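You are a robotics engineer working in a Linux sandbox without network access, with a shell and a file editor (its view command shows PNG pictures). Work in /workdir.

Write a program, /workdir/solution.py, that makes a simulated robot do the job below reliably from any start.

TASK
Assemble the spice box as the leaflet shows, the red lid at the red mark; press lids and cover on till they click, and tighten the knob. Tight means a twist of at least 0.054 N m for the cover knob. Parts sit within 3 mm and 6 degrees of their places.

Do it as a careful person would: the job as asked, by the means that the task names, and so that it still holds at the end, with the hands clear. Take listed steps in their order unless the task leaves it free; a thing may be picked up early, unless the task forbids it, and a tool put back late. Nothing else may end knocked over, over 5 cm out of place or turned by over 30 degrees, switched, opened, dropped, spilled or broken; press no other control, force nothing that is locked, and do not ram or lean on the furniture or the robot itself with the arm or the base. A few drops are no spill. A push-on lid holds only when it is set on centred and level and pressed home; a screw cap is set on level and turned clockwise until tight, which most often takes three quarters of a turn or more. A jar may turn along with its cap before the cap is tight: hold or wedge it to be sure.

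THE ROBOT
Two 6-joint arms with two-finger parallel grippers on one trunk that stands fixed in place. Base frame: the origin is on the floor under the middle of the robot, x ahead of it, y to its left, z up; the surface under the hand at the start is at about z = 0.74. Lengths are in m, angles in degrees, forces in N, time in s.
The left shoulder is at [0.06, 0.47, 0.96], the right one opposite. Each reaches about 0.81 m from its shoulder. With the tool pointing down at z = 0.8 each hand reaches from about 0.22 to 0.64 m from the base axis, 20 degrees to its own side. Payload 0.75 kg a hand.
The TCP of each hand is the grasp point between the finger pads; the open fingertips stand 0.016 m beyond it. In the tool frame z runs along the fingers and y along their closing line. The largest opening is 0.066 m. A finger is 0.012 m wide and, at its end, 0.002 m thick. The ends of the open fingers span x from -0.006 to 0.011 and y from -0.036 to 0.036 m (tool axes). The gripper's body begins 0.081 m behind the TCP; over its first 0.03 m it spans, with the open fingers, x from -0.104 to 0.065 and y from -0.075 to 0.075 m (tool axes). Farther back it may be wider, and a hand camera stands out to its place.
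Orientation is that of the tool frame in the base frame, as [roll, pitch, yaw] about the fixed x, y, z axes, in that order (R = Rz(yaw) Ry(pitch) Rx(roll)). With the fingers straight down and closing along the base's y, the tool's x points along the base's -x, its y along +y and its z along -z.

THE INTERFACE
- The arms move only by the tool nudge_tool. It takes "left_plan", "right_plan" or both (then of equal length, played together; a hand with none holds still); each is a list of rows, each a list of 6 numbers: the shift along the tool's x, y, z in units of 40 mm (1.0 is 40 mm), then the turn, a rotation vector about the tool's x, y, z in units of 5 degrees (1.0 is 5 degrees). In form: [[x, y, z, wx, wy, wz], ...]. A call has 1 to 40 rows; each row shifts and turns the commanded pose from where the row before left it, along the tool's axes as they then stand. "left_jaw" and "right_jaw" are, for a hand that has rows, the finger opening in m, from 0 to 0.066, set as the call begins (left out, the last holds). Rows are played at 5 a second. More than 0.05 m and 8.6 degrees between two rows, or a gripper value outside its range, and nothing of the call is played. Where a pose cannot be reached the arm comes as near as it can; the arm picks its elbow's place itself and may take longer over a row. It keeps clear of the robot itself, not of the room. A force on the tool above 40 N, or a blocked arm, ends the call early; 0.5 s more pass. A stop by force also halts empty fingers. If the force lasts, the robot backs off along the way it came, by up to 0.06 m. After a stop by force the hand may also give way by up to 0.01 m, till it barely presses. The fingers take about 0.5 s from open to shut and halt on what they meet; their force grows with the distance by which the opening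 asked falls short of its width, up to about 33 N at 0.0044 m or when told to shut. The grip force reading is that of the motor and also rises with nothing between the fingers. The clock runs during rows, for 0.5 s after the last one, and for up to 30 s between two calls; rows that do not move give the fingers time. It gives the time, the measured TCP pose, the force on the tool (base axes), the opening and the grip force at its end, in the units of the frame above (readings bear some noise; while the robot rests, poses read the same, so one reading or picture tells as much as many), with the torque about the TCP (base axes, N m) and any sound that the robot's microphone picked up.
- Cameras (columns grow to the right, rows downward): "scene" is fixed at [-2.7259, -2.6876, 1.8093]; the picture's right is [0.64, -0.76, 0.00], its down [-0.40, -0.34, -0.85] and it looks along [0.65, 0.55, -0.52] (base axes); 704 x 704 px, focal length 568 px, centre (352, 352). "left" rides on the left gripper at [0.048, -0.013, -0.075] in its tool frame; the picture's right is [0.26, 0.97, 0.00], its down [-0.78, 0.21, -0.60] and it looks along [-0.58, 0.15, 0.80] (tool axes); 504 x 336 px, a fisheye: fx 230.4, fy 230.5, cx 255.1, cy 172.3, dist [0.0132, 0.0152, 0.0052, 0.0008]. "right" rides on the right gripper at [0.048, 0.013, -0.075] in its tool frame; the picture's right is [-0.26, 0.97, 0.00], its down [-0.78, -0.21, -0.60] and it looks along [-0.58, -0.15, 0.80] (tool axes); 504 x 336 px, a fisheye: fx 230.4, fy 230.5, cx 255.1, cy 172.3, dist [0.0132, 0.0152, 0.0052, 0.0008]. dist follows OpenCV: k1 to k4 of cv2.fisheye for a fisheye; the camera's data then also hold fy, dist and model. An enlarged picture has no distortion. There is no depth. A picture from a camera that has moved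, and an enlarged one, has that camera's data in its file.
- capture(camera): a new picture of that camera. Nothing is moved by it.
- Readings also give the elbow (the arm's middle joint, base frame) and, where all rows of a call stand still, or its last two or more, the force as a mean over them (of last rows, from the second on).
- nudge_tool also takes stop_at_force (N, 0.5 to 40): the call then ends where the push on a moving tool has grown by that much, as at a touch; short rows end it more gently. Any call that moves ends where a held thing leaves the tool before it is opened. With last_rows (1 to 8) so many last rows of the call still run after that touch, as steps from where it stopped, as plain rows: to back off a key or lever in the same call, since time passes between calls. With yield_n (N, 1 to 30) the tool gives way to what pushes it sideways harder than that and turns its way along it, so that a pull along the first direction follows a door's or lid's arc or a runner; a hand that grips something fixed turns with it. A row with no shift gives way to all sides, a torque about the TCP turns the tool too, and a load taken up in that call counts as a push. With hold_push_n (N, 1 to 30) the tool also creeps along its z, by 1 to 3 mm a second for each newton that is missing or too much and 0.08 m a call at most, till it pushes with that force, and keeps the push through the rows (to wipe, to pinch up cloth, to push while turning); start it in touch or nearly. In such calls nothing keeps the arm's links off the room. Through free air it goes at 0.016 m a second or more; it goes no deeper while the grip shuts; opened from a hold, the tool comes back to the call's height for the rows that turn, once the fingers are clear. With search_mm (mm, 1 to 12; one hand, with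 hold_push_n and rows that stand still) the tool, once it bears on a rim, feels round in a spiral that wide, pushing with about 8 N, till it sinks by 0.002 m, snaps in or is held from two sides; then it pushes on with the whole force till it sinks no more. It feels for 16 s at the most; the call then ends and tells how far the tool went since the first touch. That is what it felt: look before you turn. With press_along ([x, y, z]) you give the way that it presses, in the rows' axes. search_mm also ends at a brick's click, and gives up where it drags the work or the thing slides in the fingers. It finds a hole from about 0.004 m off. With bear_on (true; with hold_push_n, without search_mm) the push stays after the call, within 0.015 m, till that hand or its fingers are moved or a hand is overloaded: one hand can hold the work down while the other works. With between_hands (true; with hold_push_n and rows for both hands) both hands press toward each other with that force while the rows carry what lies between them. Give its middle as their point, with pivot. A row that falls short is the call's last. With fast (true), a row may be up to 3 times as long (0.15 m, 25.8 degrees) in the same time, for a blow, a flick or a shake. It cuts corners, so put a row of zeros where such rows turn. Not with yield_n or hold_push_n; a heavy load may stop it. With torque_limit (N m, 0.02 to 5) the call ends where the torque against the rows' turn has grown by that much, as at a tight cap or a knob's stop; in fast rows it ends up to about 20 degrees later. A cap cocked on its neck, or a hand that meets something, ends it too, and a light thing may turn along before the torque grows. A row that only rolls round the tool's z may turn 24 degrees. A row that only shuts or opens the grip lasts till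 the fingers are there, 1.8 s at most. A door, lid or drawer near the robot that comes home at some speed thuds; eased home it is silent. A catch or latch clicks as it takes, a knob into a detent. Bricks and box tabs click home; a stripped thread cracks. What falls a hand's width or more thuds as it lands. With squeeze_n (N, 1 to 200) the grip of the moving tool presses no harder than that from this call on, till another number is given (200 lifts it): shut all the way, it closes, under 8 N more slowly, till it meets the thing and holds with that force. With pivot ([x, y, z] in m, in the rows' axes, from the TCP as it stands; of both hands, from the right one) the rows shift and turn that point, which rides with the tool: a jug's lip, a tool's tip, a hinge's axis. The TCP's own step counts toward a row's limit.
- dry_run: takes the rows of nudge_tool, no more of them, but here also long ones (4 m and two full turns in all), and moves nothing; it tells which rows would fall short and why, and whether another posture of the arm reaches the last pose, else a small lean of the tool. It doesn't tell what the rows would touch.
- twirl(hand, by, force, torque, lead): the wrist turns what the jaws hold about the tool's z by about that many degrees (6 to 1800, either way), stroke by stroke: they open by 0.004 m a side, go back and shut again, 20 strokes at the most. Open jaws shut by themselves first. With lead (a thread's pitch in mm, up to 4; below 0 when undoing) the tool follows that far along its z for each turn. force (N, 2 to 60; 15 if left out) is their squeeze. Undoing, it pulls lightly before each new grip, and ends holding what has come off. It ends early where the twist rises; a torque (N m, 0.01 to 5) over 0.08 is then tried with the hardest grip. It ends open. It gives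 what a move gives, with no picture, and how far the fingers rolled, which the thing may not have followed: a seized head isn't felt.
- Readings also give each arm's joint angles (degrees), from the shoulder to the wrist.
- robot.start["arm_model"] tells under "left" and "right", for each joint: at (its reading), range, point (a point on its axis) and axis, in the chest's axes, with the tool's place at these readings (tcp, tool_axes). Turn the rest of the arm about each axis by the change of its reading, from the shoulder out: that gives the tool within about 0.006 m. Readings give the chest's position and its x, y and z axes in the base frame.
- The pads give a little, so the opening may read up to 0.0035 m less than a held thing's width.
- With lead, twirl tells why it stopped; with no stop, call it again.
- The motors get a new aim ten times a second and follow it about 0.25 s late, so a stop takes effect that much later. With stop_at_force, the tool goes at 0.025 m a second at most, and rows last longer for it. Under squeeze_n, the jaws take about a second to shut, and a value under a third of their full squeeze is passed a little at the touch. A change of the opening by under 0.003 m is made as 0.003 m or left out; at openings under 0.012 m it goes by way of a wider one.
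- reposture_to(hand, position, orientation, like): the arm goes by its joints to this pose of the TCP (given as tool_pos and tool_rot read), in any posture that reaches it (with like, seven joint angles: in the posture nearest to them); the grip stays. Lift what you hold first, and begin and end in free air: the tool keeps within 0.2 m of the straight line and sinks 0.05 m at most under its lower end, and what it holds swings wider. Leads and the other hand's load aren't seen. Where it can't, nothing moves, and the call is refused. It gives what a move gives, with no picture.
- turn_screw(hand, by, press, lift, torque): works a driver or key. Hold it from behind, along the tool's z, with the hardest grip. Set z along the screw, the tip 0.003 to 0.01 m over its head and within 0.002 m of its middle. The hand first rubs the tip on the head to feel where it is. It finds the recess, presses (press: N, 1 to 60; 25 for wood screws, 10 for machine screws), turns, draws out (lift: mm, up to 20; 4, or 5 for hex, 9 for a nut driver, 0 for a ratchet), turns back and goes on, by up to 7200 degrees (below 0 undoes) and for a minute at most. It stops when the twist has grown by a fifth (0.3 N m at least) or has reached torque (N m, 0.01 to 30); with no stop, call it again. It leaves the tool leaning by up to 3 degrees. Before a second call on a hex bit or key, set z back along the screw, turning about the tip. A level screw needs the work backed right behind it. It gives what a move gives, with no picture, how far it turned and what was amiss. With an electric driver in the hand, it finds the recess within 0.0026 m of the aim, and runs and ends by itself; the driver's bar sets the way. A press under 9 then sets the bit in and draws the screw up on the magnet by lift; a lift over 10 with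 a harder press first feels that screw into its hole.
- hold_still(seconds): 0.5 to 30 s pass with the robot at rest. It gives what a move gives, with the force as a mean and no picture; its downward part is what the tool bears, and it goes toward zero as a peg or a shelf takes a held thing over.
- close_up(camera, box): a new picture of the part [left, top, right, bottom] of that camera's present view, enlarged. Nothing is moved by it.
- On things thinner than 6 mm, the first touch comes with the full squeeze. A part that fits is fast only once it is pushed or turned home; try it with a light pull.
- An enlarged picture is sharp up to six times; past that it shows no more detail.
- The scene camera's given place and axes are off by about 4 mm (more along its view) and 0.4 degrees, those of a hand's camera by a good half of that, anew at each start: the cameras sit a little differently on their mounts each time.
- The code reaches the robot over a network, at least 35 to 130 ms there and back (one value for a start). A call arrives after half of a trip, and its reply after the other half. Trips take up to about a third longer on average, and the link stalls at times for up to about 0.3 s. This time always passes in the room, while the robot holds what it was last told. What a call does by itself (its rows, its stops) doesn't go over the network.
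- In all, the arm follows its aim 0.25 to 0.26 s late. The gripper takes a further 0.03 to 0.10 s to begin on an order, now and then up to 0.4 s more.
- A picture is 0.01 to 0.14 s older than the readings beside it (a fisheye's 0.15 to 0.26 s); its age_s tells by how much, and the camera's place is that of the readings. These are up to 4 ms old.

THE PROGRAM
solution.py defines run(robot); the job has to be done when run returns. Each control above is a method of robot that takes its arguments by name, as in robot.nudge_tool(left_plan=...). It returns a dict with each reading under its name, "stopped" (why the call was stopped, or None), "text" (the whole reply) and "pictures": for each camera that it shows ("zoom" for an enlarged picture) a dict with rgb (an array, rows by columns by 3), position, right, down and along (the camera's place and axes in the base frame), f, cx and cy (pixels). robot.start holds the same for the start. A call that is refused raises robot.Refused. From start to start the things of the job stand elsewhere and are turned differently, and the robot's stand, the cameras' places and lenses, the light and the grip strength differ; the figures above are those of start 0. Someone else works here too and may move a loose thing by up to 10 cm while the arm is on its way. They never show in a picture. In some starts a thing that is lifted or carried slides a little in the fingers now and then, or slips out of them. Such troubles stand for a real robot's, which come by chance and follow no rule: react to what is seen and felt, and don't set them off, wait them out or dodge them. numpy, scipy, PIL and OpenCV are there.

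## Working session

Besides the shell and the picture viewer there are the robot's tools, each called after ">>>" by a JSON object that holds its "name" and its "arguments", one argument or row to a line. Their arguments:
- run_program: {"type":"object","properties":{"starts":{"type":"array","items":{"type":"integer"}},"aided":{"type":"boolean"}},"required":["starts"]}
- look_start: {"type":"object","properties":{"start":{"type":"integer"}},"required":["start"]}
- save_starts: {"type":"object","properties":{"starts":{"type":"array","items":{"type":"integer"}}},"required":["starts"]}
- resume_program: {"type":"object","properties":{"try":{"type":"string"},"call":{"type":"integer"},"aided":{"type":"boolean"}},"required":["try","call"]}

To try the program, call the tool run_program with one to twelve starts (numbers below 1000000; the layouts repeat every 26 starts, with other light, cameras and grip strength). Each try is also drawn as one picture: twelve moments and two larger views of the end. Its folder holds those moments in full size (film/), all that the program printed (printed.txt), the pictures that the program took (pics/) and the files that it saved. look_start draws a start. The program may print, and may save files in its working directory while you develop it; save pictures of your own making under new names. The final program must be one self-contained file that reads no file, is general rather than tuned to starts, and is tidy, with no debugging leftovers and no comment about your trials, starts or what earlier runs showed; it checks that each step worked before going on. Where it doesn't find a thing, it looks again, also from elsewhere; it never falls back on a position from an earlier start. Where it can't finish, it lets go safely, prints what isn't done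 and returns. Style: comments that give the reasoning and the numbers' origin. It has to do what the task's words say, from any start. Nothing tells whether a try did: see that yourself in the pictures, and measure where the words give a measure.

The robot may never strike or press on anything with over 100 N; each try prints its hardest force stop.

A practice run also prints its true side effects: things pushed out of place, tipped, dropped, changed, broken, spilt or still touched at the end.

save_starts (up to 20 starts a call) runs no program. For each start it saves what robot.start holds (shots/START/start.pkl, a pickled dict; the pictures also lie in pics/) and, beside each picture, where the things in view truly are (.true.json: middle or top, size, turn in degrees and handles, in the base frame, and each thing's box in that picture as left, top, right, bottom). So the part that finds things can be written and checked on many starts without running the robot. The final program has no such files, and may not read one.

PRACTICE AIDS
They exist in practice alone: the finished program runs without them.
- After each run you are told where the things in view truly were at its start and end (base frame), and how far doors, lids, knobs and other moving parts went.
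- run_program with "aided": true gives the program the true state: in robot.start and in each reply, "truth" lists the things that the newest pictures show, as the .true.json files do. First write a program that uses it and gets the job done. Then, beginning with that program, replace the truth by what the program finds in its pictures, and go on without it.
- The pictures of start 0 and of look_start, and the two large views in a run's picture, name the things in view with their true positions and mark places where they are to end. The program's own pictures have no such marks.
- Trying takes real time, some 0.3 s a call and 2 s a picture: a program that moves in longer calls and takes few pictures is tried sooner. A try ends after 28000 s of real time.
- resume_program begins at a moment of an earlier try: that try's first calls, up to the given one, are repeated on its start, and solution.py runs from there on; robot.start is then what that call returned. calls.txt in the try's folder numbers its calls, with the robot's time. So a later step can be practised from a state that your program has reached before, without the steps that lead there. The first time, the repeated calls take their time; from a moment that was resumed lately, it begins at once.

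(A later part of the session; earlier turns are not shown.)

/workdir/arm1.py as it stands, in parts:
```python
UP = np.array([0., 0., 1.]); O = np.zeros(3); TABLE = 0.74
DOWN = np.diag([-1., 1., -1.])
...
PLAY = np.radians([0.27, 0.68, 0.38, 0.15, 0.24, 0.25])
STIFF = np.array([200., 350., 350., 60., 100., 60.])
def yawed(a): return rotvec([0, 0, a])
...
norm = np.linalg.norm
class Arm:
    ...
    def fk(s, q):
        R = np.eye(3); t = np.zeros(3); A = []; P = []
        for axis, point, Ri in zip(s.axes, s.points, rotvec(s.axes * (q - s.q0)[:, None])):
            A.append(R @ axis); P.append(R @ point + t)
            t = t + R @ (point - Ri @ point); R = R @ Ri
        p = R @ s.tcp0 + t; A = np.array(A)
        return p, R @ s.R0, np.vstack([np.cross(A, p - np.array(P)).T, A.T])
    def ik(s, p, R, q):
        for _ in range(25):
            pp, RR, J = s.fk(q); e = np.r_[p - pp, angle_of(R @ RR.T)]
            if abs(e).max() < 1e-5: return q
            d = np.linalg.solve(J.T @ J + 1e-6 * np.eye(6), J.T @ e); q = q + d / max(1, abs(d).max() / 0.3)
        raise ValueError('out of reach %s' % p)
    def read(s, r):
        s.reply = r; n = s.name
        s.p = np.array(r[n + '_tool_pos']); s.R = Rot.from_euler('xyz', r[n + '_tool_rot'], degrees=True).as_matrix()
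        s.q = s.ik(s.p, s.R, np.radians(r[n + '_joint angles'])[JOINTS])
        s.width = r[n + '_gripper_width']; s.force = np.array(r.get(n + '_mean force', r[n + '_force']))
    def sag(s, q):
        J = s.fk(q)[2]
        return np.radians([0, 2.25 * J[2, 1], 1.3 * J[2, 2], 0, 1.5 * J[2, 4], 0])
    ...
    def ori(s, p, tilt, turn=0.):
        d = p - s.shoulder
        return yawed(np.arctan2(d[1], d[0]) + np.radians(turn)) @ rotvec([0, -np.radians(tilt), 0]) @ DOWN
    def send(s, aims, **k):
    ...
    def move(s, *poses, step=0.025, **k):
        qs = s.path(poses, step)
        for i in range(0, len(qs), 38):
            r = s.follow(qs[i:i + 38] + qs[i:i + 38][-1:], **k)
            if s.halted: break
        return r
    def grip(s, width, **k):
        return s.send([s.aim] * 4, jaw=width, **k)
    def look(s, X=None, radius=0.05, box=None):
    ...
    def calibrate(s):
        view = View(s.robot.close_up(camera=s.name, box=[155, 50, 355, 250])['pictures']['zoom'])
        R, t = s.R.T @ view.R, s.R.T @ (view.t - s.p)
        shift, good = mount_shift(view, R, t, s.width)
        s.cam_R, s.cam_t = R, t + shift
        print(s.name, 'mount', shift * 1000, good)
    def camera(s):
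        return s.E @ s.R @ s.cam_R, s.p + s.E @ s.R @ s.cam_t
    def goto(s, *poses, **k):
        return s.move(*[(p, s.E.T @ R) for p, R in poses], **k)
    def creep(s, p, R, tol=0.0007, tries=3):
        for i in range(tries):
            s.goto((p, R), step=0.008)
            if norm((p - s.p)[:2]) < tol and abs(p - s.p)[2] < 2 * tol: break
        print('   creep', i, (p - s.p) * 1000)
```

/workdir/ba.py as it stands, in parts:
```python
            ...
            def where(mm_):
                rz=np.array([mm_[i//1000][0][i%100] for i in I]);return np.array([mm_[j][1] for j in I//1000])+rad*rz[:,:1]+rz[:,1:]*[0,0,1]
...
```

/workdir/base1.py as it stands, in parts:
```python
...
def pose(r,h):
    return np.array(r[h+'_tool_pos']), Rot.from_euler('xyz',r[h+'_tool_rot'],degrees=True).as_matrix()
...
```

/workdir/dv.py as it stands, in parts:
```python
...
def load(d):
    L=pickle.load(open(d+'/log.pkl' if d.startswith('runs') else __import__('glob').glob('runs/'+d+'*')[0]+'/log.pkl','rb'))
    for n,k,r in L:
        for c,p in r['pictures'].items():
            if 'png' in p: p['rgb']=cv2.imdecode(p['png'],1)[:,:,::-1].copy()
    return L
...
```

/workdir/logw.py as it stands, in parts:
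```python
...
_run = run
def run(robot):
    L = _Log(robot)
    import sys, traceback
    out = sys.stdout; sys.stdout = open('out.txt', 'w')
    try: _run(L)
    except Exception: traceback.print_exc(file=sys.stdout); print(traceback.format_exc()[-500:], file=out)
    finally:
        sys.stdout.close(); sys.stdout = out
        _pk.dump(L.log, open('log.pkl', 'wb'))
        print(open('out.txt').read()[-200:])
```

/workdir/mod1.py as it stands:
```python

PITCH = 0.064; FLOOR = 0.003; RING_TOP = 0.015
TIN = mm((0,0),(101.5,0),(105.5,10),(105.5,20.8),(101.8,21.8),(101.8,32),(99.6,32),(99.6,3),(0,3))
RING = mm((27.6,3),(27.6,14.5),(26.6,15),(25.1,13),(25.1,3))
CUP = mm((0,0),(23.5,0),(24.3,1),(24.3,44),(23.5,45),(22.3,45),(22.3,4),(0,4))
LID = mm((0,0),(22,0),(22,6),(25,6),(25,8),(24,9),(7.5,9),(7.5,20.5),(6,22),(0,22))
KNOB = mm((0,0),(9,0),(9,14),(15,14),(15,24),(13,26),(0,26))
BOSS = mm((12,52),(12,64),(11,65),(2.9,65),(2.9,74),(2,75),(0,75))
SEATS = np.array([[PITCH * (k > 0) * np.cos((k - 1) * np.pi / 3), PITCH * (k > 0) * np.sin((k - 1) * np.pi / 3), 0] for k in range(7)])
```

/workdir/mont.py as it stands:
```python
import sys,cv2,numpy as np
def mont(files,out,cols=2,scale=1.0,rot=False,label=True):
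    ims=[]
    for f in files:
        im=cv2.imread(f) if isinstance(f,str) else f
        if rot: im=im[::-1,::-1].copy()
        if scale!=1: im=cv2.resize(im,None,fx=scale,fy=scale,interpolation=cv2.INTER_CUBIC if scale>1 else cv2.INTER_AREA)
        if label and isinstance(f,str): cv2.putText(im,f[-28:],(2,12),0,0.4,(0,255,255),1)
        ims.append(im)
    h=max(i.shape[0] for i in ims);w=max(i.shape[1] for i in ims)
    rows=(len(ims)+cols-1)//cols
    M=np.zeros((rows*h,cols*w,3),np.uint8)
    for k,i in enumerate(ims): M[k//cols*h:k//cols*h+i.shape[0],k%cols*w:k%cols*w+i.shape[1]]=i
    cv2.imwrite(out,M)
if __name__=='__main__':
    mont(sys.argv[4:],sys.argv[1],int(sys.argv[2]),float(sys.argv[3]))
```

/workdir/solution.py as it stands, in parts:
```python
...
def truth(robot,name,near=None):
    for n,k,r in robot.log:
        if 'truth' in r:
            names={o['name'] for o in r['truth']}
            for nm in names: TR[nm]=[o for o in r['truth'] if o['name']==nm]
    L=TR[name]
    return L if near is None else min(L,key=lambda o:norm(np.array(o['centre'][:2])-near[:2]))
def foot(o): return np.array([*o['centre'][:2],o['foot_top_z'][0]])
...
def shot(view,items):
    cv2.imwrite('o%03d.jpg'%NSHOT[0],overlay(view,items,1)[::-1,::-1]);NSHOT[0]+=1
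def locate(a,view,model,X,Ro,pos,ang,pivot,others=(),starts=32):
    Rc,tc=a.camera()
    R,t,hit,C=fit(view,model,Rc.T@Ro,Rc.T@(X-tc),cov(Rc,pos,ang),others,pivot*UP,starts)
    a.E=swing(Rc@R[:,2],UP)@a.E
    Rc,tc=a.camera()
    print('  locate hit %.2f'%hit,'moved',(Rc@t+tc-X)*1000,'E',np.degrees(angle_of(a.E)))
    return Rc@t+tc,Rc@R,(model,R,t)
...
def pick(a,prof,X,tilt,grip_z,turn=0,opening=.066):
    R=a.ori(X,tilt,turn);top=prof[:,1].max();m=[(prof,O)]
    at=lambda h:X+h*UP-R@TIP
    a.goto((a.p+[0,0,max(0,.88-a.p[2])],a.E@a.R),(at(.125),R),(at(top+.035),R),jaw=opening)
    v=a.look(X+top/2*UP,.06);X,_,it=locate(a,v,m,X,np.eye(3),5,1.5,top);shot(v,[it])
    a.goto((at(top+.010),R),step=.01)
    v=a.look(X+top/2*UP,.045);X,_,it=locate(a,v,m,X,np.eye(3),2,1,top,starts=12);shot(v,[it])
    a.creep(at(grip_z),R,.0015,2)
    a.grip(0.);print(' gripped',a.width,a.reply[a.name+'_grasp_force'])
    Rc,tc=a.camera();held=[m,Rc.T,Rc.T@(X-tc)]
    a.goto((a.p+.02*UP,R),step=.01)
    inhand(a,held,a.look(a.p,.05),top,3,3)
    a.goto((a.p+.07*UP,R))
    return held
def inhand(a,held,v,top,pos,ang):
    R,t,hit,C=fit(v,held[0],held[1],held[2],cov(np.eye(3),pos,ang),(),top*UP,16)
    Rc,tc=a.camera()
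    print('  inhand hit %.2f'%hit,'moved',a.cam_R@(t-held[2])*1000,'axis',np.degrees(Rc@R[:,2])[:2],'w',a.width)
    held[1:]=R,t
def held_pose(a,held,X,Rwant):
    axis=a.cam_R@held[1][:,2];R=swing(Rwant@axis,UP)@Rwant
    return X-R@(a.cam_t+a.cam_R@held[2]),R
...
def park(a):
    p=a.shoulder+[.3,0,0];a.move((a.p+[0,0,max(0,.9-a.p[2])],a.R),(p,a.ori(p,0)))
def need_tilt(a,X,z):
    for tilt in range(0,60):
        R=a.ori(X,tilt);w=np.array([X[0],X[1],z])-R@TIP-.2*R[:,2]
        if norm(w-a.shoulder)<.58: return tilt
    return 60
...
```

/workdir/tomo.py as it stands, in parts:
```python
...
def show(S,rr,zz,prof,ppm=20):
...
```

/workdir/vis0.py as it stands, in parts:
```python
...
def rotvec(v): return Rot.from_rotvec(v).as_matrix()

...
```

```bash
cd /workdir && cat > t6.py <<'E'
from dv import *
L=load('010')
for n,k,r in L[-25:]: print(r['right_joint angles'],r['right_tool_pos'],r['right_tool_rot'],r['right_elbow'],r['right_force'],r['clock'])
print(k)
E
python3 t6.py
```

```text
[55.9, 38.6, 0.0, 70.9, -0.2, 50.8, -0.8] [0.3877, 0.0132, 0.8694] [-179.5, 19.7, -123.2] [0.1909, -0.2758, 1.1572] [1.4, 1.2, -0.5] 258.1
[56.0, 39.4, 0.0, 70.9, 0.0, 50.5, -1.1] [0.3866, 0.0134, 0.8609] [-179.7, 19.2, -123.0] [0.1919, -0.2739, 1.1541] [-0.5, 0.0, 2.1] 259.5
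[56.0, 39.6, 0.0, 71.0, 0.0, 50.5, -1.1] [0.3863, 0.0132, 0.8591] [-179.7, 19.0, -123.0] [0.1929, -0.2739, 1.1529] [-0.4, -1.9, 0.8] 260.8
[56.0, 39.6, 0.0, 71.0, 0.0, 50.5, -1.1] [0.3861, 0.0131, 0.8588] [-179.7, 19.0, -122.9] [0.1931, -0.273, 1.1531] [-0.9, -1.0, 1.9] 262.2
[56.0, 39.6, 0.0, 71.0, 0.0, 50.4, -1.1] [0.386, 0.0131, 0.8586] [-179.7, 19.0, -122.9] [0.1931, -0.273, 1.1531] [-0.5, 0.2, 1.2] 263.5
[56.0, 39.9, 0.0, 71.0, 0.0, 50.7, -1.1] [0.385, 0.012, 0.8553] [-179.7, 18.4, -122.9] [0.1931, -0.2729, 1.1519] [-2.1, -2.6, 0.1] 264.9
[56.0, 39.9, 0.0, 71.0, 0.0, 50.8, -1.1] [0.385, 0.0121, 0.8552] [-179.7, 18.4, -122.9] [0.1931, -0.2729, 1.1519] [-2.1, -3.7, 0.6] 266.3
[56.0, 39.9, 0.0, 71.0, 0.0, 50.7, -1.1] [0.385, 0.0122, 0.8551] [-179.6, 18.4, -122.9] [0.1931, -0.2729, 1.1519] [-0.8, -2.4, 1.2] 267.6
[56.0, 39.9, 0.0, 71.0, 0.0, 50.5, -1.1] [0.3854, 0.0127, 0.8551] [-179.6, 18.6, -122.8] [0.193, -0.2721, 1.152] [-0.3, -2.0, 1.1] 269.0
[56.0, 40.0, 0.0, 71.0, 0.0, 50.5, -1.1] [0.3852, 0.0127, 0.8549] [-179.6, 18.6, -122.8] [0.193, -0.2721, 1.152] [-0.4, -1.1, 2.4] 270.3
[56.0, 40.0, 0.0, 71.0, 0.0, 50.4, -1.2] [0.3853, 0.0128, 0.8542] [-179.6, 18.6, -122.8] [0.1931, -0.272, 1.1512] [-1.4, -2.2, 0.9] 271.7
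[56.0, 40.3, 0.0, 71.0, -0.2, 50.8, -1.0] [0.3847, 0.0112, 0.8514] [-179.5, 17.9, -122.8] [0.1938, -0.271, 1.1497] [-2.5, -3.7, 0.9] 273.1
[56.1, 40.3, 0.0, 71.0, -0.3, 50.7, -0.9] [0.3849, 0.0115, 0.8512] [-179.5, 18.0, -122.9] [0.1938, -0.271, 1.1497] [-1.2, -1.5, 2.0] 274.4
[56.1, 40.3, 0.0, 72.1, -0.1, 50.5, -1.1] [0.3813, 0.0072, 0.845] [-179.6, 17.1, -122.8] [0.1938, -0.271, 1.1497] [1.0, 1.0, 0.9] 275.8
[56.1, 40.3, 0.0, 72.2, -0.1, 50.4, -1.1] [0.3812, 0.0071, 0.8442] [-179.6, 17.1, -122.8] [0.1938, -0.271, 1.1497] [0.6, 0.9, 2.4] 277.1
[56.1, 40.3, 0.0, 72.3, -0.1, 50.3, -1.1] [0.3811, 0.0071, 0.8439] [-179.6, 17.1, -122.8] [0.1938, -0.271, 1.1497] [0.8, -0.1, 1.6] 278.5
[56.1, 40.5, 0.0, 72.3, 0.0, 50.9, -1.1] [0.3795, 0.0053, 0.8413] [-179.7, 16.3, -122.9] [0.1941, -0.2712, 1.1489] [-0.1, -0.6, 1.4] 279.9
[56.1, 40.5, 0.0, 72.3, 0.1, 50.9, -1.1] [0.3794, 0.0053, 0.8411] [-179.8, 16.3, -122.9] [0.1941, -0.2712, 1.1489] [-0.1, -0.7, 1.2] 281.2
[56.1, 40.6, 0.0, 72.3, 0.1, 50.9, -1.1] [0.3793, 0.0052, 0.8408] [-179.8, 16.2, -122.9] [0.1941, -0.2712, 1.1489] [-2.6, -3.1, 0.6] 282.6
[56.1, 40.6, 0.0, 72.3, 0.1, 50.9, -1.1] [0.3792, 0.0054, 0.8406] [-179.8, 16.3, -122.9] [0.1941, -0.2712, 1.1489] [-0.5, -0.1, 1.6] 283.9
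[56.1, 40.6, 0.0, 72.3, 0.1, 50.8, -1.1] [0.3792, 0.0056, 0.8404] [-179.8, 16.3, -122.9] [0.1941, -0.27, 1.1492] [0.5, 1.7, 1.6] 285.3
[56.1, 40.6, 0.0, 72.4, 0.1, 50.7, -1.1] [0.3793, 0.0057, 0.8402] [-179.8, 16.4, -122.9] [0.1941, -0.27, 1.1492] [-0.9, -0.2, 1.1] 286.7
[56.1, 40.6, 0.0, 72.5, -0.1, 50.9, -1.1] [0.3789, 0.0043, 0.8392] [-179.6, 16.0, -122.8] [0.1941, -0.27, 1.1492] [-1.9, -2.4, 0.9] 288.0
[56.1, 40.6, 0.0, 72.5, -0.1, 50.9, -1.0] [0.3789, 0.0043, 0.8391] [-179.6, 16.0, -122.8] [0.1941, -0.27, 1.1492] [-2.5, -3.1, 0.2] 289.4
[56.1, 40.7, 0.0, 72.5, -0.1, 51.0, -1.0] [0.3788, 0.0043, 0.839] [-179.6, 16.0, -122.8] [0.1941, -0.27, 1.1492] [-1.6, -2.1, 0.2] 290.7
{'right_plan': [[0.003430210765671552, 5.120503922066115e-05, 0.002000921765667017, -5.168936262561535e-05, 0.003999642405307137, -1.3741885643644752e-05], [0.0034302107656738203, 5.12050392169858e-05, 0.0020009217656686293, -5.1689362626517775e-05, 0.003999642405309174, -1.374188564469789e-05], [0.0034302107656743984, 5.1205039225249014e-05, 0.0020009217656677997, -5.168936262532482e-05, 0.003999642405308014, -1.3741885642823445e-05], [0.0, 0.0, 0.0, 0.0, 0.0, 0.0]]}
```

```bash
cd /workdir && cp e.py e_cups.py && python3 - <<'E'
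s=open('e.py').read();i=s.index('def run(robot)');open('lib1.py','w').write(s[:i])
E
cat >> arm1.py <<'E'
    def approach(s, p, R, run=0.012, wiggle=0.3, step=0.004, rest=1, **k):
        R = s.E.T @ R; n = max(1, int(np.ceil(run / step - 1e-6)))
        qs = [s.ik(p + run * (1 - i / n) * UP, R, s.q) for i in range(n + 1)]
        way = np.where(qs[-1] - qs[0] < -np.radians(0.05), -1., 1.); way[[0, 3, 5]] = 1
        aims = [q + s.sag(q) + s.bias + way * PLAY for q in qs]
        back = aims[0] - way * (2 * PLAY + np.radians(wiggle))
        m = int(np.ceil(norm(s.fk(back)[0] - s.fk(s.aim)[0]) / 0.025))
        r = s.send([s.aim + (back - s.aim) * (i + 1) / m for i in range(m)] + [back] + aims + aims[-1:] * rest, **k)
        if not s.halted: s.bias = s.bias + qs[-1] - s.q
        return r
E
cat > e.py <<'E'
def run(robot):
    A={h:Arm(robot,h) for h in ('right','left')}
    for a in A.values(): park(a)
    for h,p,tilt in (('right',(.40,-.05,.87),5),('right',(.47,.03,.87),28),('left',(.36,.05,.87),0)):
      a=A[h];p=np.array(p);R=a.ori(p,tilt);print(h,p,tilt)
      for run_,wig,step in ((.012,.3,.004),(.012,.8,.004),(.02,.3,.01),(.012,.3,.012)):
        a.move((p+[0,0,.06],R),(p+[0,0,.02],R));E=[]
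        for i in range(4): a.approach(p,R,run_,wig,step);E.append((a.p-p)*1000)
        for d in (.005,.010):
            a.approach(p-d*UP,R,run_+d,wig,step);E.append((a.p-p+d*UP)*1000)
        print(run_,wig,step,' '.join('(%4.1f %4.1f %4.1f)'%tuple(e) for e in E))
      park(a)
E
cat > mk.sh <<'E'
cat vis0.py arm1.py mod1.py lib1.py e.py logw.py > solution.py && python3 -c "import solution"
E
sh mk.sh
```

```text
(no output)
```

>>> {"name": "run_program", "arguments": {
  "starts": [2],
  "aided": true
}}

```text
start 2: the program ran to its end; ended at 205 s after 89 calls; force stops 0; side effects: none; picture: runs/012_start2/film.png
truly, at the start (base frame, m): spice tin middle [0.445, -0.04, 0.756], turned -90.0 degrees; spice cup middle [0.432, 0.329, 0.762], turned 156.0 degrees; spice cup middle [0.35, 0.128, 0.762], turned 11.0 degrees; spice cup middle [0.66, 0.326, 0.762], turned -51.0 degrees; spice cup middle [0.447, 0.141, 0.762], turned -9.0 degrees; spice cup middle [0.525, 0.148, 0.762], turned -95.0 degrees; spice cup middle [0.345, 0.333, 0.762], turned -66.0 degrees; spice cup middle [0.467, 0.247, 0.762], turned -129.0 degrees; red cup lid middle [0.625, -0.123, 0.751], turned -88.0 degrees; yellow cup lid middle [0.644, 0.112, 0.751], turned -12.0 degrees; green cup lid middle [0.559, -0.346, 0.751], turned 171.0 degrees; black cup lid middle [0.641, -0.044, 0.751], turned 46.0 degrees; white cup lid middle [0.553, 0.245, 0.751], turned -80.0 degrees; blue cup lid middle [0.639, 0.04, 0.751], turned -89.0 degrees; orange cup lid middle [0.553, -0.189, 0.751], turned -81.0 degrees; clear cover middle [0.398, -0.32, 0.777], turned -89.0 degrees
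truly, at the end (base frame, m): spice tin middle [0.445, -0.04, 0.756], turned -90.0 degrees; spice cup middle [0.432, 0.329, 0.762], turned 156.0 degrees; spice cup middle [0.35, 0.128, 0.762], turned 11.0 degrees; spice cup middle [0.66, 0.326, 0.762], turned -51.0 degrees; spice cup middle [0.447, 0.141, 0.762], turned -9.0 degrees; spice cup middle [0.525, 0.148, 0.762], turned -95.0 degrees; spice cup middle [0.345, 0.333, 0.762], turned -66.0 degrees; spice cup middle [0.467, 0.247, 0.762], turned -129.0 degrees; yellow cup lid middle [0.644, 0.112, 0.751], turned -12.0 degrees; green cup lid middle [0.559, -0.346, 0.751], turned 171.0 degrees; white cup lid middle [0.553, 0.245, 0.751], turned -80.0 degrees; blue cup lid middle [0.639, 0.04, 0.751], turned -89.0 degrees; orange cup lid middle [0.553, -0.189, 0.751], turned -81.0 degrees; clear cover middle [0.398, -0.32, 0.777], turned -89.0 degrees; drum handle middle [0.445, 0.47, 0.778], turned -90.0 degrees; long rubber pad middle [0.385, 0.47, 0.757], turned -90.0 degrees
.6 -0.2  0.0) (-0.3 -0.4 -0.3) ( 0.7  1.0 -0.6) (-0.4 -0.8  1.3) (-1.2  0.3 -0.8)
0.012 0.3 0.012 (-0.2  0.6  0.5) (-2.6  0.9 -2.8) ( 2.2 -1.3  2.0) ( 0.9  0.6  0.2) (-0.5 -0.4  0.4) (-0.1 -0.3 -0.1)
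```

```bash
cd /workdir && cat runs/012*/out.txt
```

```text
right [ 0.40 -0.05  0.87] 5
0.012 0.3 0.004 ( 0.4 -1.8 -0.2) ( 0.3  0.1  0.8) (-0.3  0.2 -0.6) (-0.7  0.7 -0.3) ( 0.3 -0.6  0.6) ( 0.6  0.1  0.4)
0.012 0.8 0.004 (-0.1  0.7 -0.6) ( 0.1 -0.6  0.3) (-0.7  0.1 -0.8) ( 1.0  0.1  0.2) (-0.8 -0.3  0.2) ( 0.3  0.4  0.5)
0.02 0.3 0.01 ( 1.0 -1.3  0.9) (-0.2  0.0 -0.4) ( 0.2  0.2 -0.2) (-0.6 -0.3 -0.5) (-0.3 -0.3  0.2) ( 0.4  1.1  0.4)
0.012 0.3 0.012 ( 1.5 -0.3 -0.5) (-0.6  0.3  0.1) ( 0.7 -0.7  1.5) (-1.0  0.0 -1.3) ( 0.6  1.1  0.7) ( 0.3 -0.2 -0.1)
right [ 0.47  0.03  0.87] 28
0.012 0.3 0.004 ( 2.4 -1.5  2.7) (-0.3  0.6 -0.5) ( 0.6 -0.7  0.9) (-1.3 -0.4 -0.1) ( 0.0  0.3 -0.7) ( 0.0  1.0  0.9)
0.012 0.8 0.004 (-1.1  1.1  1.1) (-0.8  0.1 -1.6) ( 0.7 -1.1  2.0) ( 0.4  0.6 -0.5) (-0.7  0.0  0.2) (-0.2  0.5 -0.9)
0.02 0.3 0.01 ( 0.3 -0.8  0.3) ( 0.7 -0.1  0.2) (-0.9  0.0  0.6) ( 0.2  0.0  0.6) ( 0.0  0.3 -1.5) ( 0.0  0.2  0.2)
0.012 0.3 0.012 ( 0.8 -0.9 -0.8) ( 0.5  0.2  0.0) ( 0.5 -0.6  0.1) (-0.2 -0.1  0.2) ( 0.0 -0.1 -0.1) (-0.6  0.0  0.6)
left [ 0.36  0.05  0.87] 0
0.012 0.3 0.004 ( 2.4  2.2  1.1) (-0.3 -0.4 -0.5) ( 0.0  0.3 -1.0) ( 0.5 -0.5  0.6) ( 0.0  0.4  0.6) ( 0.2 -0.9 -0.5)
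0.012 0.8 0.004 (-1.2  0.5 -0.1) (-0.9 -0.5 -1.0) ( 0.8  0.6  1.8) ( 0.4 -0.9 -0.7) (-1.5 -0.4 -1.8) ( 0.2  0.1  1.3)
0.02 0.3 0.01 ( 0.8  1.2 -0.4) (-0.6 -0.2  0.0) (-0.3 -0.4 -0.3) ( 0.7  1.0 -0.6) (-0.4 -0.8  1.3) (-1.2  0.3 -0.8)
0.012 0.3 0.012 (-0.2  0.6  0.5) (-2.6  0.9 -2.8) ( 2.2 -1.3  2.0) ( 0.9  0.6  0.2) (-0.5 -0.4  0.4) (-0.1 -0.3 -0.1)
```

```bash
cd /workdir && sed -i 's/if not s.halted: s.bias = s.bias + qs\[-1\] - s.q/if not s.halted: s.bias = s.bias + 0.7 * (qs[-1] - s.q)\n        s.way = way/' arm1.py && cat >> arm1.py <<'E'
    def sink(s, p, R, push=0., step=0.003, rest=1, **k):
        R = s.E.T @ R; q1 = s.ik(p, R, s.q); a1 = q1 + s.sag(q1) + s.bias + s.way * PLAY - s.fk(q1)[2][2] * push / STIFF
        n = int(np.ceil(norm(s.fk(a1)[0] - s.fk(s.aim)[0]) / step + 1e-6))
        return s.send([s.aim + (a1 - s.aim) * (i + 1) / n for i in range(n)] + [a1] * rest, **k)
E
sed -i 's/FLOOR = 0.003/FLOOR = 0.004/; s/^CUP = .*/CUP = mm((0,0),(22.8,0),(24.3,1.5),(24.3,44.2),(23.5,45),(22.3,45),(22.3,4),(0,4))/' mod1.py
python3 - <<'E'
s=open('lib1.py').read()
s=s.replace("""    a.goto((at(top+.010),R),step=.01)
""","""    a.approach(at(top+.008),R,.02,step=.01)
""").replace("a.creep(at(grip_z),R,.0015,2)","a.sink(at(grip_z),R,step=.005);print(' pick err',(a.p-at(grip_z))*1000)")
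s+='''
class Tin: pass
def hover(a,held,tin,off,entry,tilt,pivot,high=.03,shift=O):
    for i in range(5):
        S=tin.X+tin.R@off+shift;h=entry+(high if i==0 else .004);pose=held_pose(a,held,S+h*UP,a.ori(S,tilt))
        if i==0: a.goto((a.p+[0,0,max(0,pose[0][2]+.02-a.p[2])],a.E@a.R),(pose[0]+.02*UP,pose[1]),pose)
        else: a.approach(*pose,.016,step=.008)
        v=a.look(S+(entry+.01)*UP,.11);inhand(a,held,v,pivot,1,1)
        tin.X,tin.R,it=locate(a,v,tin.model,tin.X,tin.R,4 if i==0 else 1.5,1.5 if i==0 else .7,.02,[held],starts=24 if i==0 else 6)
        Rc,tc=a.camera();rel=Rc@held[2]+tc-tin.X-tin.R@off-shift;print(' rel',rel*1000)
        if i and norm(rel[:2])<.001: break
    shot(v,[it,held])
def relook(a,held,tin,off,pivot,z):
    v=a.look(tin.X+tin.R@off+z*UP,.11);inhand(a,held,v,pivot,1,1)
    tin.X,tin.R,it=locate(a,v,tin.model,tin.X,tin.R,1.5,.7,.02,[held],starts=6);shot(v,[it,held])
    Rc,tc=a.camera();print(' now rel',(Rc@held[2]+tc-tin.X-tin.R@off)*1000)
def put_cup(a,tin,X,seat):
    tilt=max(need_tilt(a,X,.78),need_tilt(a,tin.X+tin.R@SEATS[seat],.78));print('CUP',X,'tilt',tilt)
    held=pick(a,CUP,X,tilt,.033)
    hover(a,held,tin,SEATS[seat],RING_TOP,tilt,.045,.04)
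    S=tin.X+tin.R@SEATS[seat];a.sink(*held_pose(a,held,S+FLOOR*UP,a.ori(S,tilt)))
    relook(a,held,tin,SEATS[seat],.045,.03)
    a.grip(.055);a.goto((a.p+.05*UP,a.E@a.R),step=.01)
    tin.model=tin.model+[(CUP,SEATS[seat]+FLOOR*UP)]
def setup(robot):
    A={h:Arm(robot,h) for h in ('right','left')}
    for a in A.values(): park(a);a.calibrate()
    o=truth(robot,'spice tin')[0];tin=Tin();tin.X=foot(o);tin.R=yawed(np.radians(o['yaw']-90));tin.model=[(TIN,O)]+[(RING,s) for s in SEATS]
    return A['left'],A['right'],tin
'''
open('lib1.py','w').write(s)
E
cat > e.py <<'E'
def run(robot):
    a,b,tin=setup(robot)
    cups=sorted([foot(o) for o in truth(robot,'spice cup')],key=lambda c:c[1])
    for X,seat in zip(cups,(0,5,4)): put_cup(a,tin,X,seat)
    for k,(name,seat) in enumerate((('white',0),('yellow',5),('blue',4))):
        X=foot(truth(robot,name+' cup lid')[0]);off=SEATS[seat]
        tilt=max(need_tilt(a,X,.76),need_tilt(a,tin.X+tin.R@off,.80));print('LID',X,'tilt',tilt)
        held=pick(a,LID,X,tilt,.012,opening=.04)
        if k==0:
            p=np.array([.42,.12,.99]);a.goto((p,a.ori(p,tilt)));show(a,b,a.p+[0,0,-.02],.035)
            for c in ((.33,-.16,.83),(.30,-.2,.87)):
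                c=np.array(c);d=tin.X-c;R=yawed(np.arctan2(d[1],d[0]))@rotvec([0,-np.radians(40),0])@DOWN
            park(b)
        hover(a,held,tin,off,.049,tilt,.01,.025)
        S=tin.X+tin.R@off;pose=held_pose(a,held,S+.044*UP,a.ori(S,tilt))
        for push in (0,5,10,15,20,25,30):
            r=a.sink(*pose,push,rest=3);print('push',push,'err',(a.p-pose[0])*1000,'F',a.force,'lag',np.degrees(a.aim-a.q-a.sag(a.q)-a.bias-a.way*PLAY),'J',a.fk(a.q)[2][2],truth(robot,name+' cup lid')[0]['foot_top_z'])
            if push in(0,10): relook(a,held,tin,off,.01,.05)
            if 'click' in r['text'] or r['stopped']: break
        relook(a,held,tin,off,.01,.05)
        if not r['stopped']: a.sink(*pose)
        a.grip(.03);a.goto((a.p+.05*UP,a.E@a.R),step=.01);a.look(S+.04*UP,.11)
        print(truth(robot,name+' cup lid'),truth(robot,'spice tin')[0]['centre'])
        tin.model=tin.model+[(LID,off+.043*UP)]
    park(a)
    X=foot(truth(robot,'cover knob')[0]);tilt=need_tilt(b,X,.76);print('KNOB',tilt)
    held=pick(b,KNOB,X,tilt,.014,opening=.05)
    p=np.array([.42,-.12,.99]);b.goto((p,b.ori(p,tilt)));show(b,a,b.p+[0,0,-.015],.025)
E
sh mk.sh
```

```text
(no output)
```

>>> {"name": "run_program", "arguments": {
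  "starts": [0],
  "aided": true
}}

```text
start 0: the program ran to its end; ended at 236 s after 171 calls; force stops 0; side effects: none; picture: runs/013_start0/film.png
truly, at the start (base frame, m): spice tin middle [0.406, 0.014, 0.756], turned -91.0 degrees; spice cup middle [0.331, 0.172, 0.762], turned 104.0 degrees; spice cup middle [0.476, 0.222, 0.762], turned 6.0 degrees; spice cup middle [0.561, 0.364, 0.762], turned -8.0 degrees; spice cup middle [0.244, 0.273, 0.762], turned -89.0 degrees; spice cup middle [0.244, 0.171, 0.762], turned 20.0 degrees; spice cup middle [0.326, 0.284, 0.762], turned 157.0 degrees; spice cup middle [0.454, 0.296, 0.762], turned 158.0 degrees; red cup lid middle [0.594, -0.09, 0.751], turned -41.0 degrees; yellow cup lid middle [0.558, 0.164, 0.751], turned -93.0 degrees; green cup lid middle [0.624, -0.289, 0.751], turned -92.0 degrees; black cup lid middle [0.557, -0.007, 0.751], turned -91.0 degrees; white cup lid middle [0.575, 0.282, 0.751], turned -89.0 degrees; blue cup lid middle [0.596, 0.088, 0.751], turned -79.0 degrees; orange cup lid middle [0.575, -0.182, 0.751], turned -147.0 degrees; clear cover middle [0.386, -0.227, 0.777], turned -86.0 degrees
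truly, at the end (base frame, m): spice tin middle [0.408, 0.013, 0.756], turned -91.0 degrees; spice cup middle [0.441, 0.068, 0.766], turned 104.0 degrees; spice cup middle [0.472, 0.013, 0.766], turned -8.0 degrees; spice cup middle [0.561, 0.364, 0.762], turned -8.0 degrees; spice cup middle [0.244, 0.273, 0.762], turned -89.0 degrees; spice cup middle [0.407, 0.013, 0.766], turned 22.0 degrees; spice cup middle [0.326, 0.284, 0.762], turned 157.0 degrees; spice cup middle [0.454, 0.296, 0.762], turned 158.0 degrees; red cup lid middle [0.594, -0.09, 0.751], turned -41.0 degrees; yellow cup lid middle [0.441, 0.068, 0.794], turned -107.0 degrees; green cup lid middle [0.624, -0.289, 0.751], turned -92.0 degrees; black cup lid middle [0.557, -0.007, 0.751], turned -91.0 degrees; white cup lid middle [0.407, 0.013, 0.794], turned -122.0 degrees; blue cup lid middle [0.472, 0.013, 0.794], turned -90.0 degrees; orange cup lid middle [0.575, -0.182, 0.751], turned -147.0 degrees; clear cover middle [0.386, -0.227, 0.777], turned -86.0 degrees
Traceback (most recent call last):
  File "solution.py", line 480, in run
    try: _run(L)
         ~~~~^^^
  File "solution.py", line 447, in run
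    X=foot(truth(robot,'cover knob')[0]);tilt=need_tilt(b,X,.76);print('KNOB',tilt)
           ~~~~~^^^^^^^^^^^^^^^^^^^^
  File "solution.py", line 341, in truth
    L=TR[name]
      ~~^^^^^^
KeyError: 'cover knob'

h(robot,'cover knob')[0]);tilt=need_tilt(b,X,.76);print('KNOB',tilt)
           ~~~~~^^^^^^^^^^^^^^^^^^^^
  File "solution.py", line 341, in truth
    L=TR[name]
      ~~^^^^^^
KeyError: 'cover knob'
```

```bash
cd /workdir && awk '/^LID/{f=1} f||/rel|err/' runs/013*/out.txt | cut -c1-220
```

```text
 pick err [-0.15 -1.80  0.18]
 rel [-0.15 -0.63 58.18]
 rel [  2.58   0.26  21.65]
 rel [  0.81   0.22  18.10]
 now rel [-0.72 -0.18  4.62]
 pick err [-1.27  0.03 -1.75]
 rel [  2.07   0.96  55.68]
 rel [-1.04 -0.36 20.02]
 rel [ 1.28 -1.91 20.32]
 rel [-0.27 -1.11 18.63]
 rel [  0.19   0.73  19.43]
 now rel [ 0.15 -0.04  4.56]
 pick err [-1.99 -1.23 -0.59]
 rel [-1.86  1.59 51.67]
 rel [ 5.79 -1.44 25.35]
 rel [-0.10 -0.86 19.10]
 now rel [-0.16  0.41  4.30]
LID [ 0.57  0.28  0.74] tilt 1
  locate hit 0.65 moved [-0.79 -1.08 -0.85] E [-0.03  0.95  0.00]
  locate hit 0.68 moved [-0.17 -0.08  0.17] E [-0.24  0.95  0.00]
 pick err [-0.36 -1.87  0.23]
 gripped 0.0136 32.5
  inhand hit 0.72 moved [-0.15 -1.81  0.05] axis [ 0.15 -0.12] w 0.0136
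  inhand hit 0.58 moved [ 0.07  0.09  0.19] axis [-0.08  0.19] w 0.0136
  locate hit 0.65 moved [ 0.08  3.05 -1.42] E [ 0.61  0.84  0.01]
 rel [-0.35 -4.28 79.04]
  inhand hit 0.61 moved [-0.02 -0.12 -0.34] axis [-0.03  0.75] w 0.0136
  locate hit 0.62 moved [ 0.29 -0.41 -0.24] E [ 0.40  0.92  0.01]
 rel [  1.24   1.17  52.88]
  inhand hit 0.62 moved [-0.08  0.08  0.08] axis [-0.58 -0.09] w 0.0136
  locate hit 0.62 moved [-0.07 -0.11 -0.05] E [ 0.41  1.03  0.01]
 rel [ 1.84 -0.75 52.39]
  inhand hit 0.61 moved [ 0.02 -0.08 -0.05] axis [ 0.57 -0.26] w 0.0136
  locate hit 0.62 moved [ 0.04  0.18  0.12] E [ 0.36  0.96  0.01]
 rel [-0.87  1.85 52.34]
  inhand hit 0.61 moved [ 0.08  0.04 -0.03] axis [-0.29  0.13] w 0.0136
  locate hit 0.63 moved [-0.44 -0.14  0.10] E [ 0.37  1.04  0.01]
 rel [ 0.63 -1.70 55.63]
push 0 err [-0.37 -0.84  0.94] F [ 3.33 -3.87  8.01] lag [-0.12  0.37 -0.55  0.11  0.60 -0.20] J [-0.00 -0.58 -0.30 -0.00 -0.01  0.00] [0.784, 0.806]
  inhand hit 0.63 moved [-0.07  0.05  0.07] axis [-0.05  0.44] w 0.0136
  locate hit 0.63 moved [ 0.36 -0.16  0.01] E [ 0.35  0.96  0.01]
 now rel [-0.45 -0.86 44.84]
push 5 err [-0.57 -0.84  0.94] F [-0.27  1.52  8.58] lag [-0.08  0.95 -0.52 -0.04  0.78 -0.12] J [-0.00 -0.58 -0.30 -0.00 -0.01  0.00] [0.784, 0.806]
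   #94 nudge_tool: None | heard: snap
push 10 err [-0.37 -0.44 -0.26] F [-2.38  3.23 10.32] lag [-0.04  1.19 -0.04 -0.03  0.60 -0.08] J [-0.00 -0.58 -0.30 -0.00 -0.01  0.00] [0.783, 0.805]
  inhand hit 0.63 moved [-0.06  0.09  0.10] axis [-0.25  0.18] w 0.0136
  locate hit 0.63 moved [ 0.15  0.15 -0.16] E [ 0.40  0.90  0.01]
 now rel [-0.59 -0.57 43.71]
push 15 err [-0.47 -0.44 -0.36] F [-0.12  0.98 14.30] lag [-0.07  1.66  0.17  0.05  0.63 -0.13] J [-0.00 -0.58 -0.30 -0.00 -0.01  0.00] [0.783, 0.805]
push 20 err [-0.57 -0.44 -0.46] F [ 2.79 -3.52 18.96] lag [-0.08  2.35 -0.04  0.06  1.07 -0.14] J [-0.00 -0.58 -0.30 -0.00 -0.01  0.00] [0.783, 0.805]
push 25 err [-0.57 -0.44 -0.56] F [-2.15  3.77 21.26] lag [-0.08  2.72  0.40  0.07  0.90 -0.14] J [-0.00 -0.58 -0.30 -0.00 -0.01  0.00] [0.783, 0.805]
push 30 err [-0.87 -0.14 -1.46] F [-0.54  1.59 22.39] lag [-0.09  3.14  0.56  0.07  0.94 -0.15] J [-0.00 -0.58 -0.30 -0.00 -0.01  0.00] [0.783, 0.805]
  inhand hit 0.64 moved [-0.17 -0.05 -1.02] axis [-0.33  0.50] w 0.0136
  locate hit 0.61 moved [-0.08  0.06  0.12] E [ 0.48  0.84  0.01]
 now rel [-0.93 -0.44 43.42]
[{'name': 'white cup lid', 'centre': [0.407, 0.013, 0.794], 'size': [0.05, 0.05, 0.022], 'yaw': -122.0, 'tilt': 0, 'foot_top_z': [0.783, 0.805]}] [0.408, 0.013, 0.756]
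LID [ 0.56  0.16  0.74] tilt 3
  locate hit 0.70 moved [-1.72 -1.98 -0.84] E [ 0.14  0.85  0.00]
  locate hit 0.63 moved [-0.22 -0.18  0.28] E [ 0.07  0.75  0.00]
 pick err [-2.52 -1.91 -0.69]
 gripped 0.0136 33.4
  inhand hit 0.67 moved [ 0.41 -2.84  0.33] axis [ 0.51 -0.30] w 0.0136
  inhand hit 0.64 moved [ 0.07  0.06  0.03] axis [-0.61  0.33] w 0.0136
  locate hit 0.70 moved [ 0.65 -1.05 -0.77] E [-0.27  1.35  0.00]
 rel [-0.64 -1.84 75.43]
  inhand hit 0.63 moved [ 0.01 -0.21 -0.11] axis [ 0.42  0.48] w 0.0136
  locate hit 0.67 moved [ 0.87 -0.97  2.29] E [ 0.04  1.66  0.01]
 rel [  1.00   1.79  54.38]
  inhand hit 0.63 moved [ 0.03  0.20 -0.14] axis [-0.53  0.00] w 0.0136
  locate hit 0.67 moved [-0.14  0.15  0.02] E [ 0.12  1.69  0.01]
 rel [ 0.82 -1.86 53.08]
  inhand hit 0.67 moved [-0.13  0.05  0.15] axis [ 0.17 -0.02] w 0.0136
  locate hit 0.66 moved [ 0.13  0.24  0.09] E [ 0.07  1.65  0.01]
 rel [-1.03  1.69 54.25]
  inhand hit 0.63 moved [ 0.09 -0.10  0.05] axis [ 0.28 -0.03] w 0.0136
  locate hit 0.66 moved [-0.15 -0.15 -0.35] E [ 0.03  1.64  0.01]
 rel [  0.92   0.31  53.65]
push 0 err [ 0.85 -0.29  0.04] F [ 0.87 -0.36  1.60] lag [-0.03 -0.16  0.32  0.23 -0.15 -0.33] J [-0.00 -0.56 -0.29 -0.00 -0.01  0.00] [0.784, 0.807]
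  inhand hit 0.66 moved [-0.04  0.03 -0.11] axis [-0.33  0.00] w 0.0136
  locate hit 0.66 moved [ 0.05  0.02  0.22] E [ 0.04  1.56  0.01]
 now rel [ 0.94 -0.23 43.93]
push 5 err [ 0.75 -0.59 -0.56] F [ 2.80 -2.47  8.91] lag [-0.09  0.39  0.23  0.36  0.36 -0.64] J [-0.00 -0.56 -0.29 -0.00 -0.01  0.00] [0.783, 0.807]
push 10 err [-0.15 -0.09 -0.96] F [-0.29  1.98 10.33] lag [-0.09  0.88  0.33  0.25  0.31 -0.48] J [-0.00 -0.56 -0.29 -0.00 -0.01  0.00] [0.784, 0.807]
  inhand hit 0.65 moved [-0.05 -0.05  0.07] axis [-0.08  0.16] w 0.0136
  locate hit 0.67 moved [-0.03  0.18 -0.41] E [ 0.11  1.73  0.01]
 now rel [-0.06 -0.34 43.29]
push 15 err [ 0.05 -0.39 -1.36] F [ 2.90 -2.59 15.28] lag [-0.03  1.32  0.52  0.07  0.56 -0.35] J [-0.00 -0.56 -0.29 -0.00 -0.01  0.00] [0.783, 0.806]
push 20 err [-0.15 -0.09 -1.46] F [ 0.73 -0.50 16.44] lag [-0.06  1.76  0.76  0.21  0.50 -0.53] J [-0.00 -0.56 -0.29 -0.00 -0.01  0.00] [0.783, 0.806]
   #131 nudge_tool: None | heard: snap
push 25 err [ 0.35 -0.29 -2.26] F [ 1.37 -0.19 19.46] lag [-0.03  2.12  1.02  0.22  0.73 -0.30] J [-0.00 -0.56 -0.29 -0.00 -0.01  0.00] [0.783, 0.805]
push 30 err [ 0.25 -0.19 -2.46] F [ 3.16 -2.67 22.85] lag [-0.03  2.59  1.20  0.24  0.82 -0.41] J [-0.00 -0.56 -0.29 -0.00 -0.01  0.00] [0.783, 0.805]
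  inhand hit 0.66 moved [ 0.15 -0.12 -0.42] axis [ 0.60  0.25] w 0.0136
  locate hit 0.66 moved [ 0.36 -0.32  0.19] E [ 0.18  1.66  0.01]
 now rel [-0.08 -0.16 42.00]
[{'name': 'yellow cup lid', 'centre': [0.441, 0.068, 0.794], 'size': [0.05, 0.05, 0.022], 'yaw': -107.0, 'tilt': 0, 'foot_top_z': [0.783, 0.805]}] [0.408, 0.013, 0.756]
LID [ 0.60  0.09  0.74] tilt 23
  locate hit 0.68 moved [-1.87 -3.30  0.12] E [ 0.89  0.28  0.02]
  locate hit 0.68 moved [-0.08  0.32 -0.24] E [ 0.78  0.22  0.02]
 pick err [-3.28 -0.53 -0.71]
 gripped 0.0133 32.6
  inhand hit 0.66 moved [-3.02 -2.27  1.12] axis [ 0.49 -0.71] w 0.0133
  inhand hit 0.69 moved [-0.15  0.02 -0.02] axis [-0.78  0.85] w 0.0131
  locate hit 0.56 moved [-2.78 -1.10  0.29] E [ 0.59  0.01  0.02]
 rel [-0.95 -0.77 77.39]
  inhand hit 0.69 moved [ 0.03  0.12  0.06] axis [-0.14 -0.41] w 0.0131
  locate hit 0.59 moved [-0.03  0.14  0.05] E [ 0.64 -0.19  0.02]
 rel [  3.05   1.16  52.58]
  inhand hit 0.68 moved [-0.02 -0.16 -0.00] axis [ 0.38  0.17] w 0.0131
  locate hit 0.59 moved [-0.12 -0.00 -0.25] E [ 0.64 -0.21  0.02]
 rel [ 0.93 -0.87 51.75]
  inhand hit 0.70 moved [-0.02  0.02  0.00] axis [-0.06 -0.38] w 0.0131
  locate hit 0.59 moved [ 0.23  0.16  0.11] E [ 0.59 -0.19  0.02]
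 rel [  1.11   2.15  52.84]
  inhand hit 0.68 moved [-0.06  0.04  0.00] axis [-0.19  0.13] w 0.0131
  locate hit 0.59 moved [-0.11 -0.05 -0.29] E [ 0.59 -0.20  0.02]
 rel [ 0.88 -1.70 53.79]
push 0 err [ 0.18 -1.64  1.86] F [-1.30  2.07  3.72] lag [-0.02 -0.03  0.41 -0.32 -0.25 -0.04] J [-0.00 -0.61 -0.35  0.00 -0.08 -0.00] [0.785, 0.808]
  inhand hit 0.73 moved [ 0.06 -0.11 -0.12] axis [ 0.09  0.55] w 0.0131
  locate hit 0.59 moved [ 0.28  0.11  0.22] E [ 0.69 -0.25  0.02]
 now rel [-0.27 -1.75 45.73]
push 5 err [ 0.58 -0.74  0.06] F [ 2.35 -2.24  9.21] lag [ 0.02  0.52  0.16 -0.13  0.72 -0.01] J [-0.00 -0.61 -0.35  0.00 -0.08 -0.00] [0.784, 0.806]
push 10 err [ 0.28 -0.44 -0.04] F [ 1.07 -0.71 10.94] lag [ 0.03  1.04  0.41 -0.21  0.85  0.14] J [-0.00 -0.61 -0.35  0.00 -0.08 -0.00] [0.784, 0.806]
  inhand hit 0.74 moved [-0.26  0.13  0.13] axis [-0.31  0.64] w 0.0131
  locate hit 0.61 moved [-0.10 -0.15 -0.17] E [ 0.62 -0.33  0.02]
 now rel [ 0.34 -0.65 44.03]
push 15 err [-0.02 -0.14  0.06] F [  0.69   0.54  12.77] lag [ 0.03  1.58  0.65 -0.23  0.98 -0.03] J [-0.00 -0.61 -0.35  0.00 -0.08 -0.00] [0.784, 0.806]
   #163 nudge_tool: None | heard: snap
push 20 err [ 0.28 -0.34 -1.24] F [ 2.50 -1.84 16.44] lag [ 0.02  1.78  1.30 -0.14  0.93 -0.03] J [-0.00 -0.61 -0.35  0.00 -0.08 -0.00] [0.783, 0.805]
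push 25 err [ 0.08 -0.04 -1.34] F [ 1.41 -0.41 18.42] lag [-0.01  2.29  1.57  0.01  1.05 -0.19] J [-0.00 -0.61 -0.35  0.00 -0.08 -0.00] [0.783, 0.805]
push 30 err [ 0.08  0.16 -1.44] F [ 3.17 -1.71 22.93] lag [ 0.05  2.81  1.80 -0.24  1.31  0.15] J [-0.00 -0.61 -0.35  0.00 -0.08 -0.00] [0.783, 0.805]
  inhand hit 0.70 moved [-0.28 -0.06  0.04] axis [-0.48  0.79] w 0.0136
  locate hit 0.61 moved [-0.07 -0.32 -0.17] E [ 0.56 -0.25  0.02]
 now rel [  0.15   0.04  42.80]
[{'name': 'blue cup lid', 'centre': [0.472, 0.013, 0.794], 'size': [0.05, 0.05, 0.022], 'yaw': -90.0, 'tilt': 0, 'foot_top_z': [0.783, 0.805]}] [0.408, 0.013, 0.756]
Traceback (most recent call last):
  File "solution.py", line 480, in run
    try: _run(L)
         ~~~~^^^
  File "solution.py", line 447, in run
    X=foot(truth(robot,'cover knob')[0]);tilt=need_tilt(b,X,.76);print('KNOB',tilt)
           ~~~~~^^^^^^^^^^^^^^^^^^^^
  File "solution.py", line 341, in truth
    L=TR[name]
      ~~^^^^^^
KeyError: 'cover knob'
```

```bash
cd /workdir && cat > t6.py <<'E'
from dv import *
from mont import mont
from vis0 import *
exec(open('arm1.py').read())
L=load('013')
ids=[i for i,(n,k,r) in enumerate(L) if n=='close_up' and k['camera']=='right'];print(ids)
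g=lambda i:list(L[i][2]['pictures'].values())[0]['rgb'][:,:,::-1]
import glob
f=sorted(glob.glob('runs/013*/o*.jpg'))
mont([g(i) for i in ids[1:]]+[cv2.imread(f[i])[::-1,::-1] for i in (13,14,-4,-1)],'v/a.png',3,1,True)
class Rb: pass
rb=Rb();rb.start=L[0][2];h='left';a=Arm(rb,h)
p,R,_=a.fk(a.aim);aim=a.aim
for i,(n,k,r) in enumerate(L):
    if n=='nudge_tool' and h+'_plan' in k:
        q0=a.q;p0=a.p;a.read(r);aim0=aim;A=[]
        for w in k[h+'_plan']: p=p+R@np.array(w[:3])*.04;R=R@rotvec(np.radians(np.array(w[3:])*5));aim=a.ik(p,R,aim);A.append(aim)
        if 80<i<91 or 115<i<124 or 148<i<157: print(i,len(k[h+'_plan']),'last',np.degrees(A[-1]-A[-4]).round(2),'lag',np.degrees(aim-a.q-a.sag(a.q)).round(2),'cart',((p-a.fk(a.q+a.sag(a.q))[0])*1000).round(1),np.degrees(a.q[2]).round())
E
python3 t6.py
```

```text
[2, 77, 79]
81 10 last [ 1.3   5.33 -2.16 -0.   -2.83  0.1 ] lag [ 0.24  0.63  0.57  0.07 -0.57  0.2 ] cart [-3.  -0.4 -9.4] 43.0
83 6 last [ 0.    1.02  1.13 -0.   -2.16  0.01] lag [ 0.41  0.74  0.21  0.11 -0.12  0.26] cart [-5.  -1.  -8.6] 49.0
85 7 last [ 0.    1.    1.17 -0.01 -2.17  0.03] lag [ 0.41  0.18  1.24  0.19 -0.61  0.27] cart [-6.1  0.2 -8.3] 46.0
87 7 last [ 0.    0.99  1.18 -0.   -2.17  0.02] lag [ 0.48  0.59  0.34  0.1  -0.45  0.34] cart [-5.  -2.1 -7.7] 47.0
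89 7 last [ 0.    1.    1.17 -0.01 -2.17  0.03] lag [ 0.35  0.47  1.16  0.15 -0.8   0.2 ] cart [ -5.3   0.3 -10.8] 46.0
116 6 last [-0.    1.25  0.84 -0.02 -2.09  0.05] lag [ 0.37  0.58  0.51 -0.01 -0.18  0.49] cart [-4.8 -0.  -8.3] 63.0
118 7 last [-0.    1.24  0.87 -0.03 -2.1   0.07] lag [ 0.26  0.39  0.66 -0.14  0.09  0.48] cart [-4.6  2.  -7.3] 63.0
120 7 last [-0.    1.24  0.87 -0.02 -2.1   0.05] lag [ 0.36  0.82  0.12 -0.16 -0.1   0.3 ] cart [-3.6 -0.5 -8.6] 64.0
122 7 last [ 0.    1.23  0.88 -0.02 -2.11  0.05] lag [ 0.46  0.58  0.57 -0.28 -0.3   0.47] cart [-4.8 -0.1 -8.6] 63.0
149 6 last [ 0.    1.39  0.64  0.03 -2.03 -0.04] lag [ 0.29  1.11 -0.35  0.13  0.62  0.2 ] cart [ -4.3  -0.4 -10.6] 67.0
151 7 last [ 0.    1.39  0.64  0.05 -2.03 -0.07] lag [0.26 0.77 0.03 0.07 0.48 0.02] cart [-4.5  0.6 -9.1] 68.0
153 7 last [ 0.    1.4   0.64  0.03 -2.03 -0.05] lag [ 0.4   0.95 -0.18  0.4   0.34 -0.03] cart [-5.4 -1.8 -9.5] 68.0
155 7 last [ 0.    1.4   0.64  0.03 -2.03 -0.05] lag [ 0.29  0.65  0.47  0.3   0.14 -0.04] cart [ -5.7   0.7 -10.1] 68.0
```

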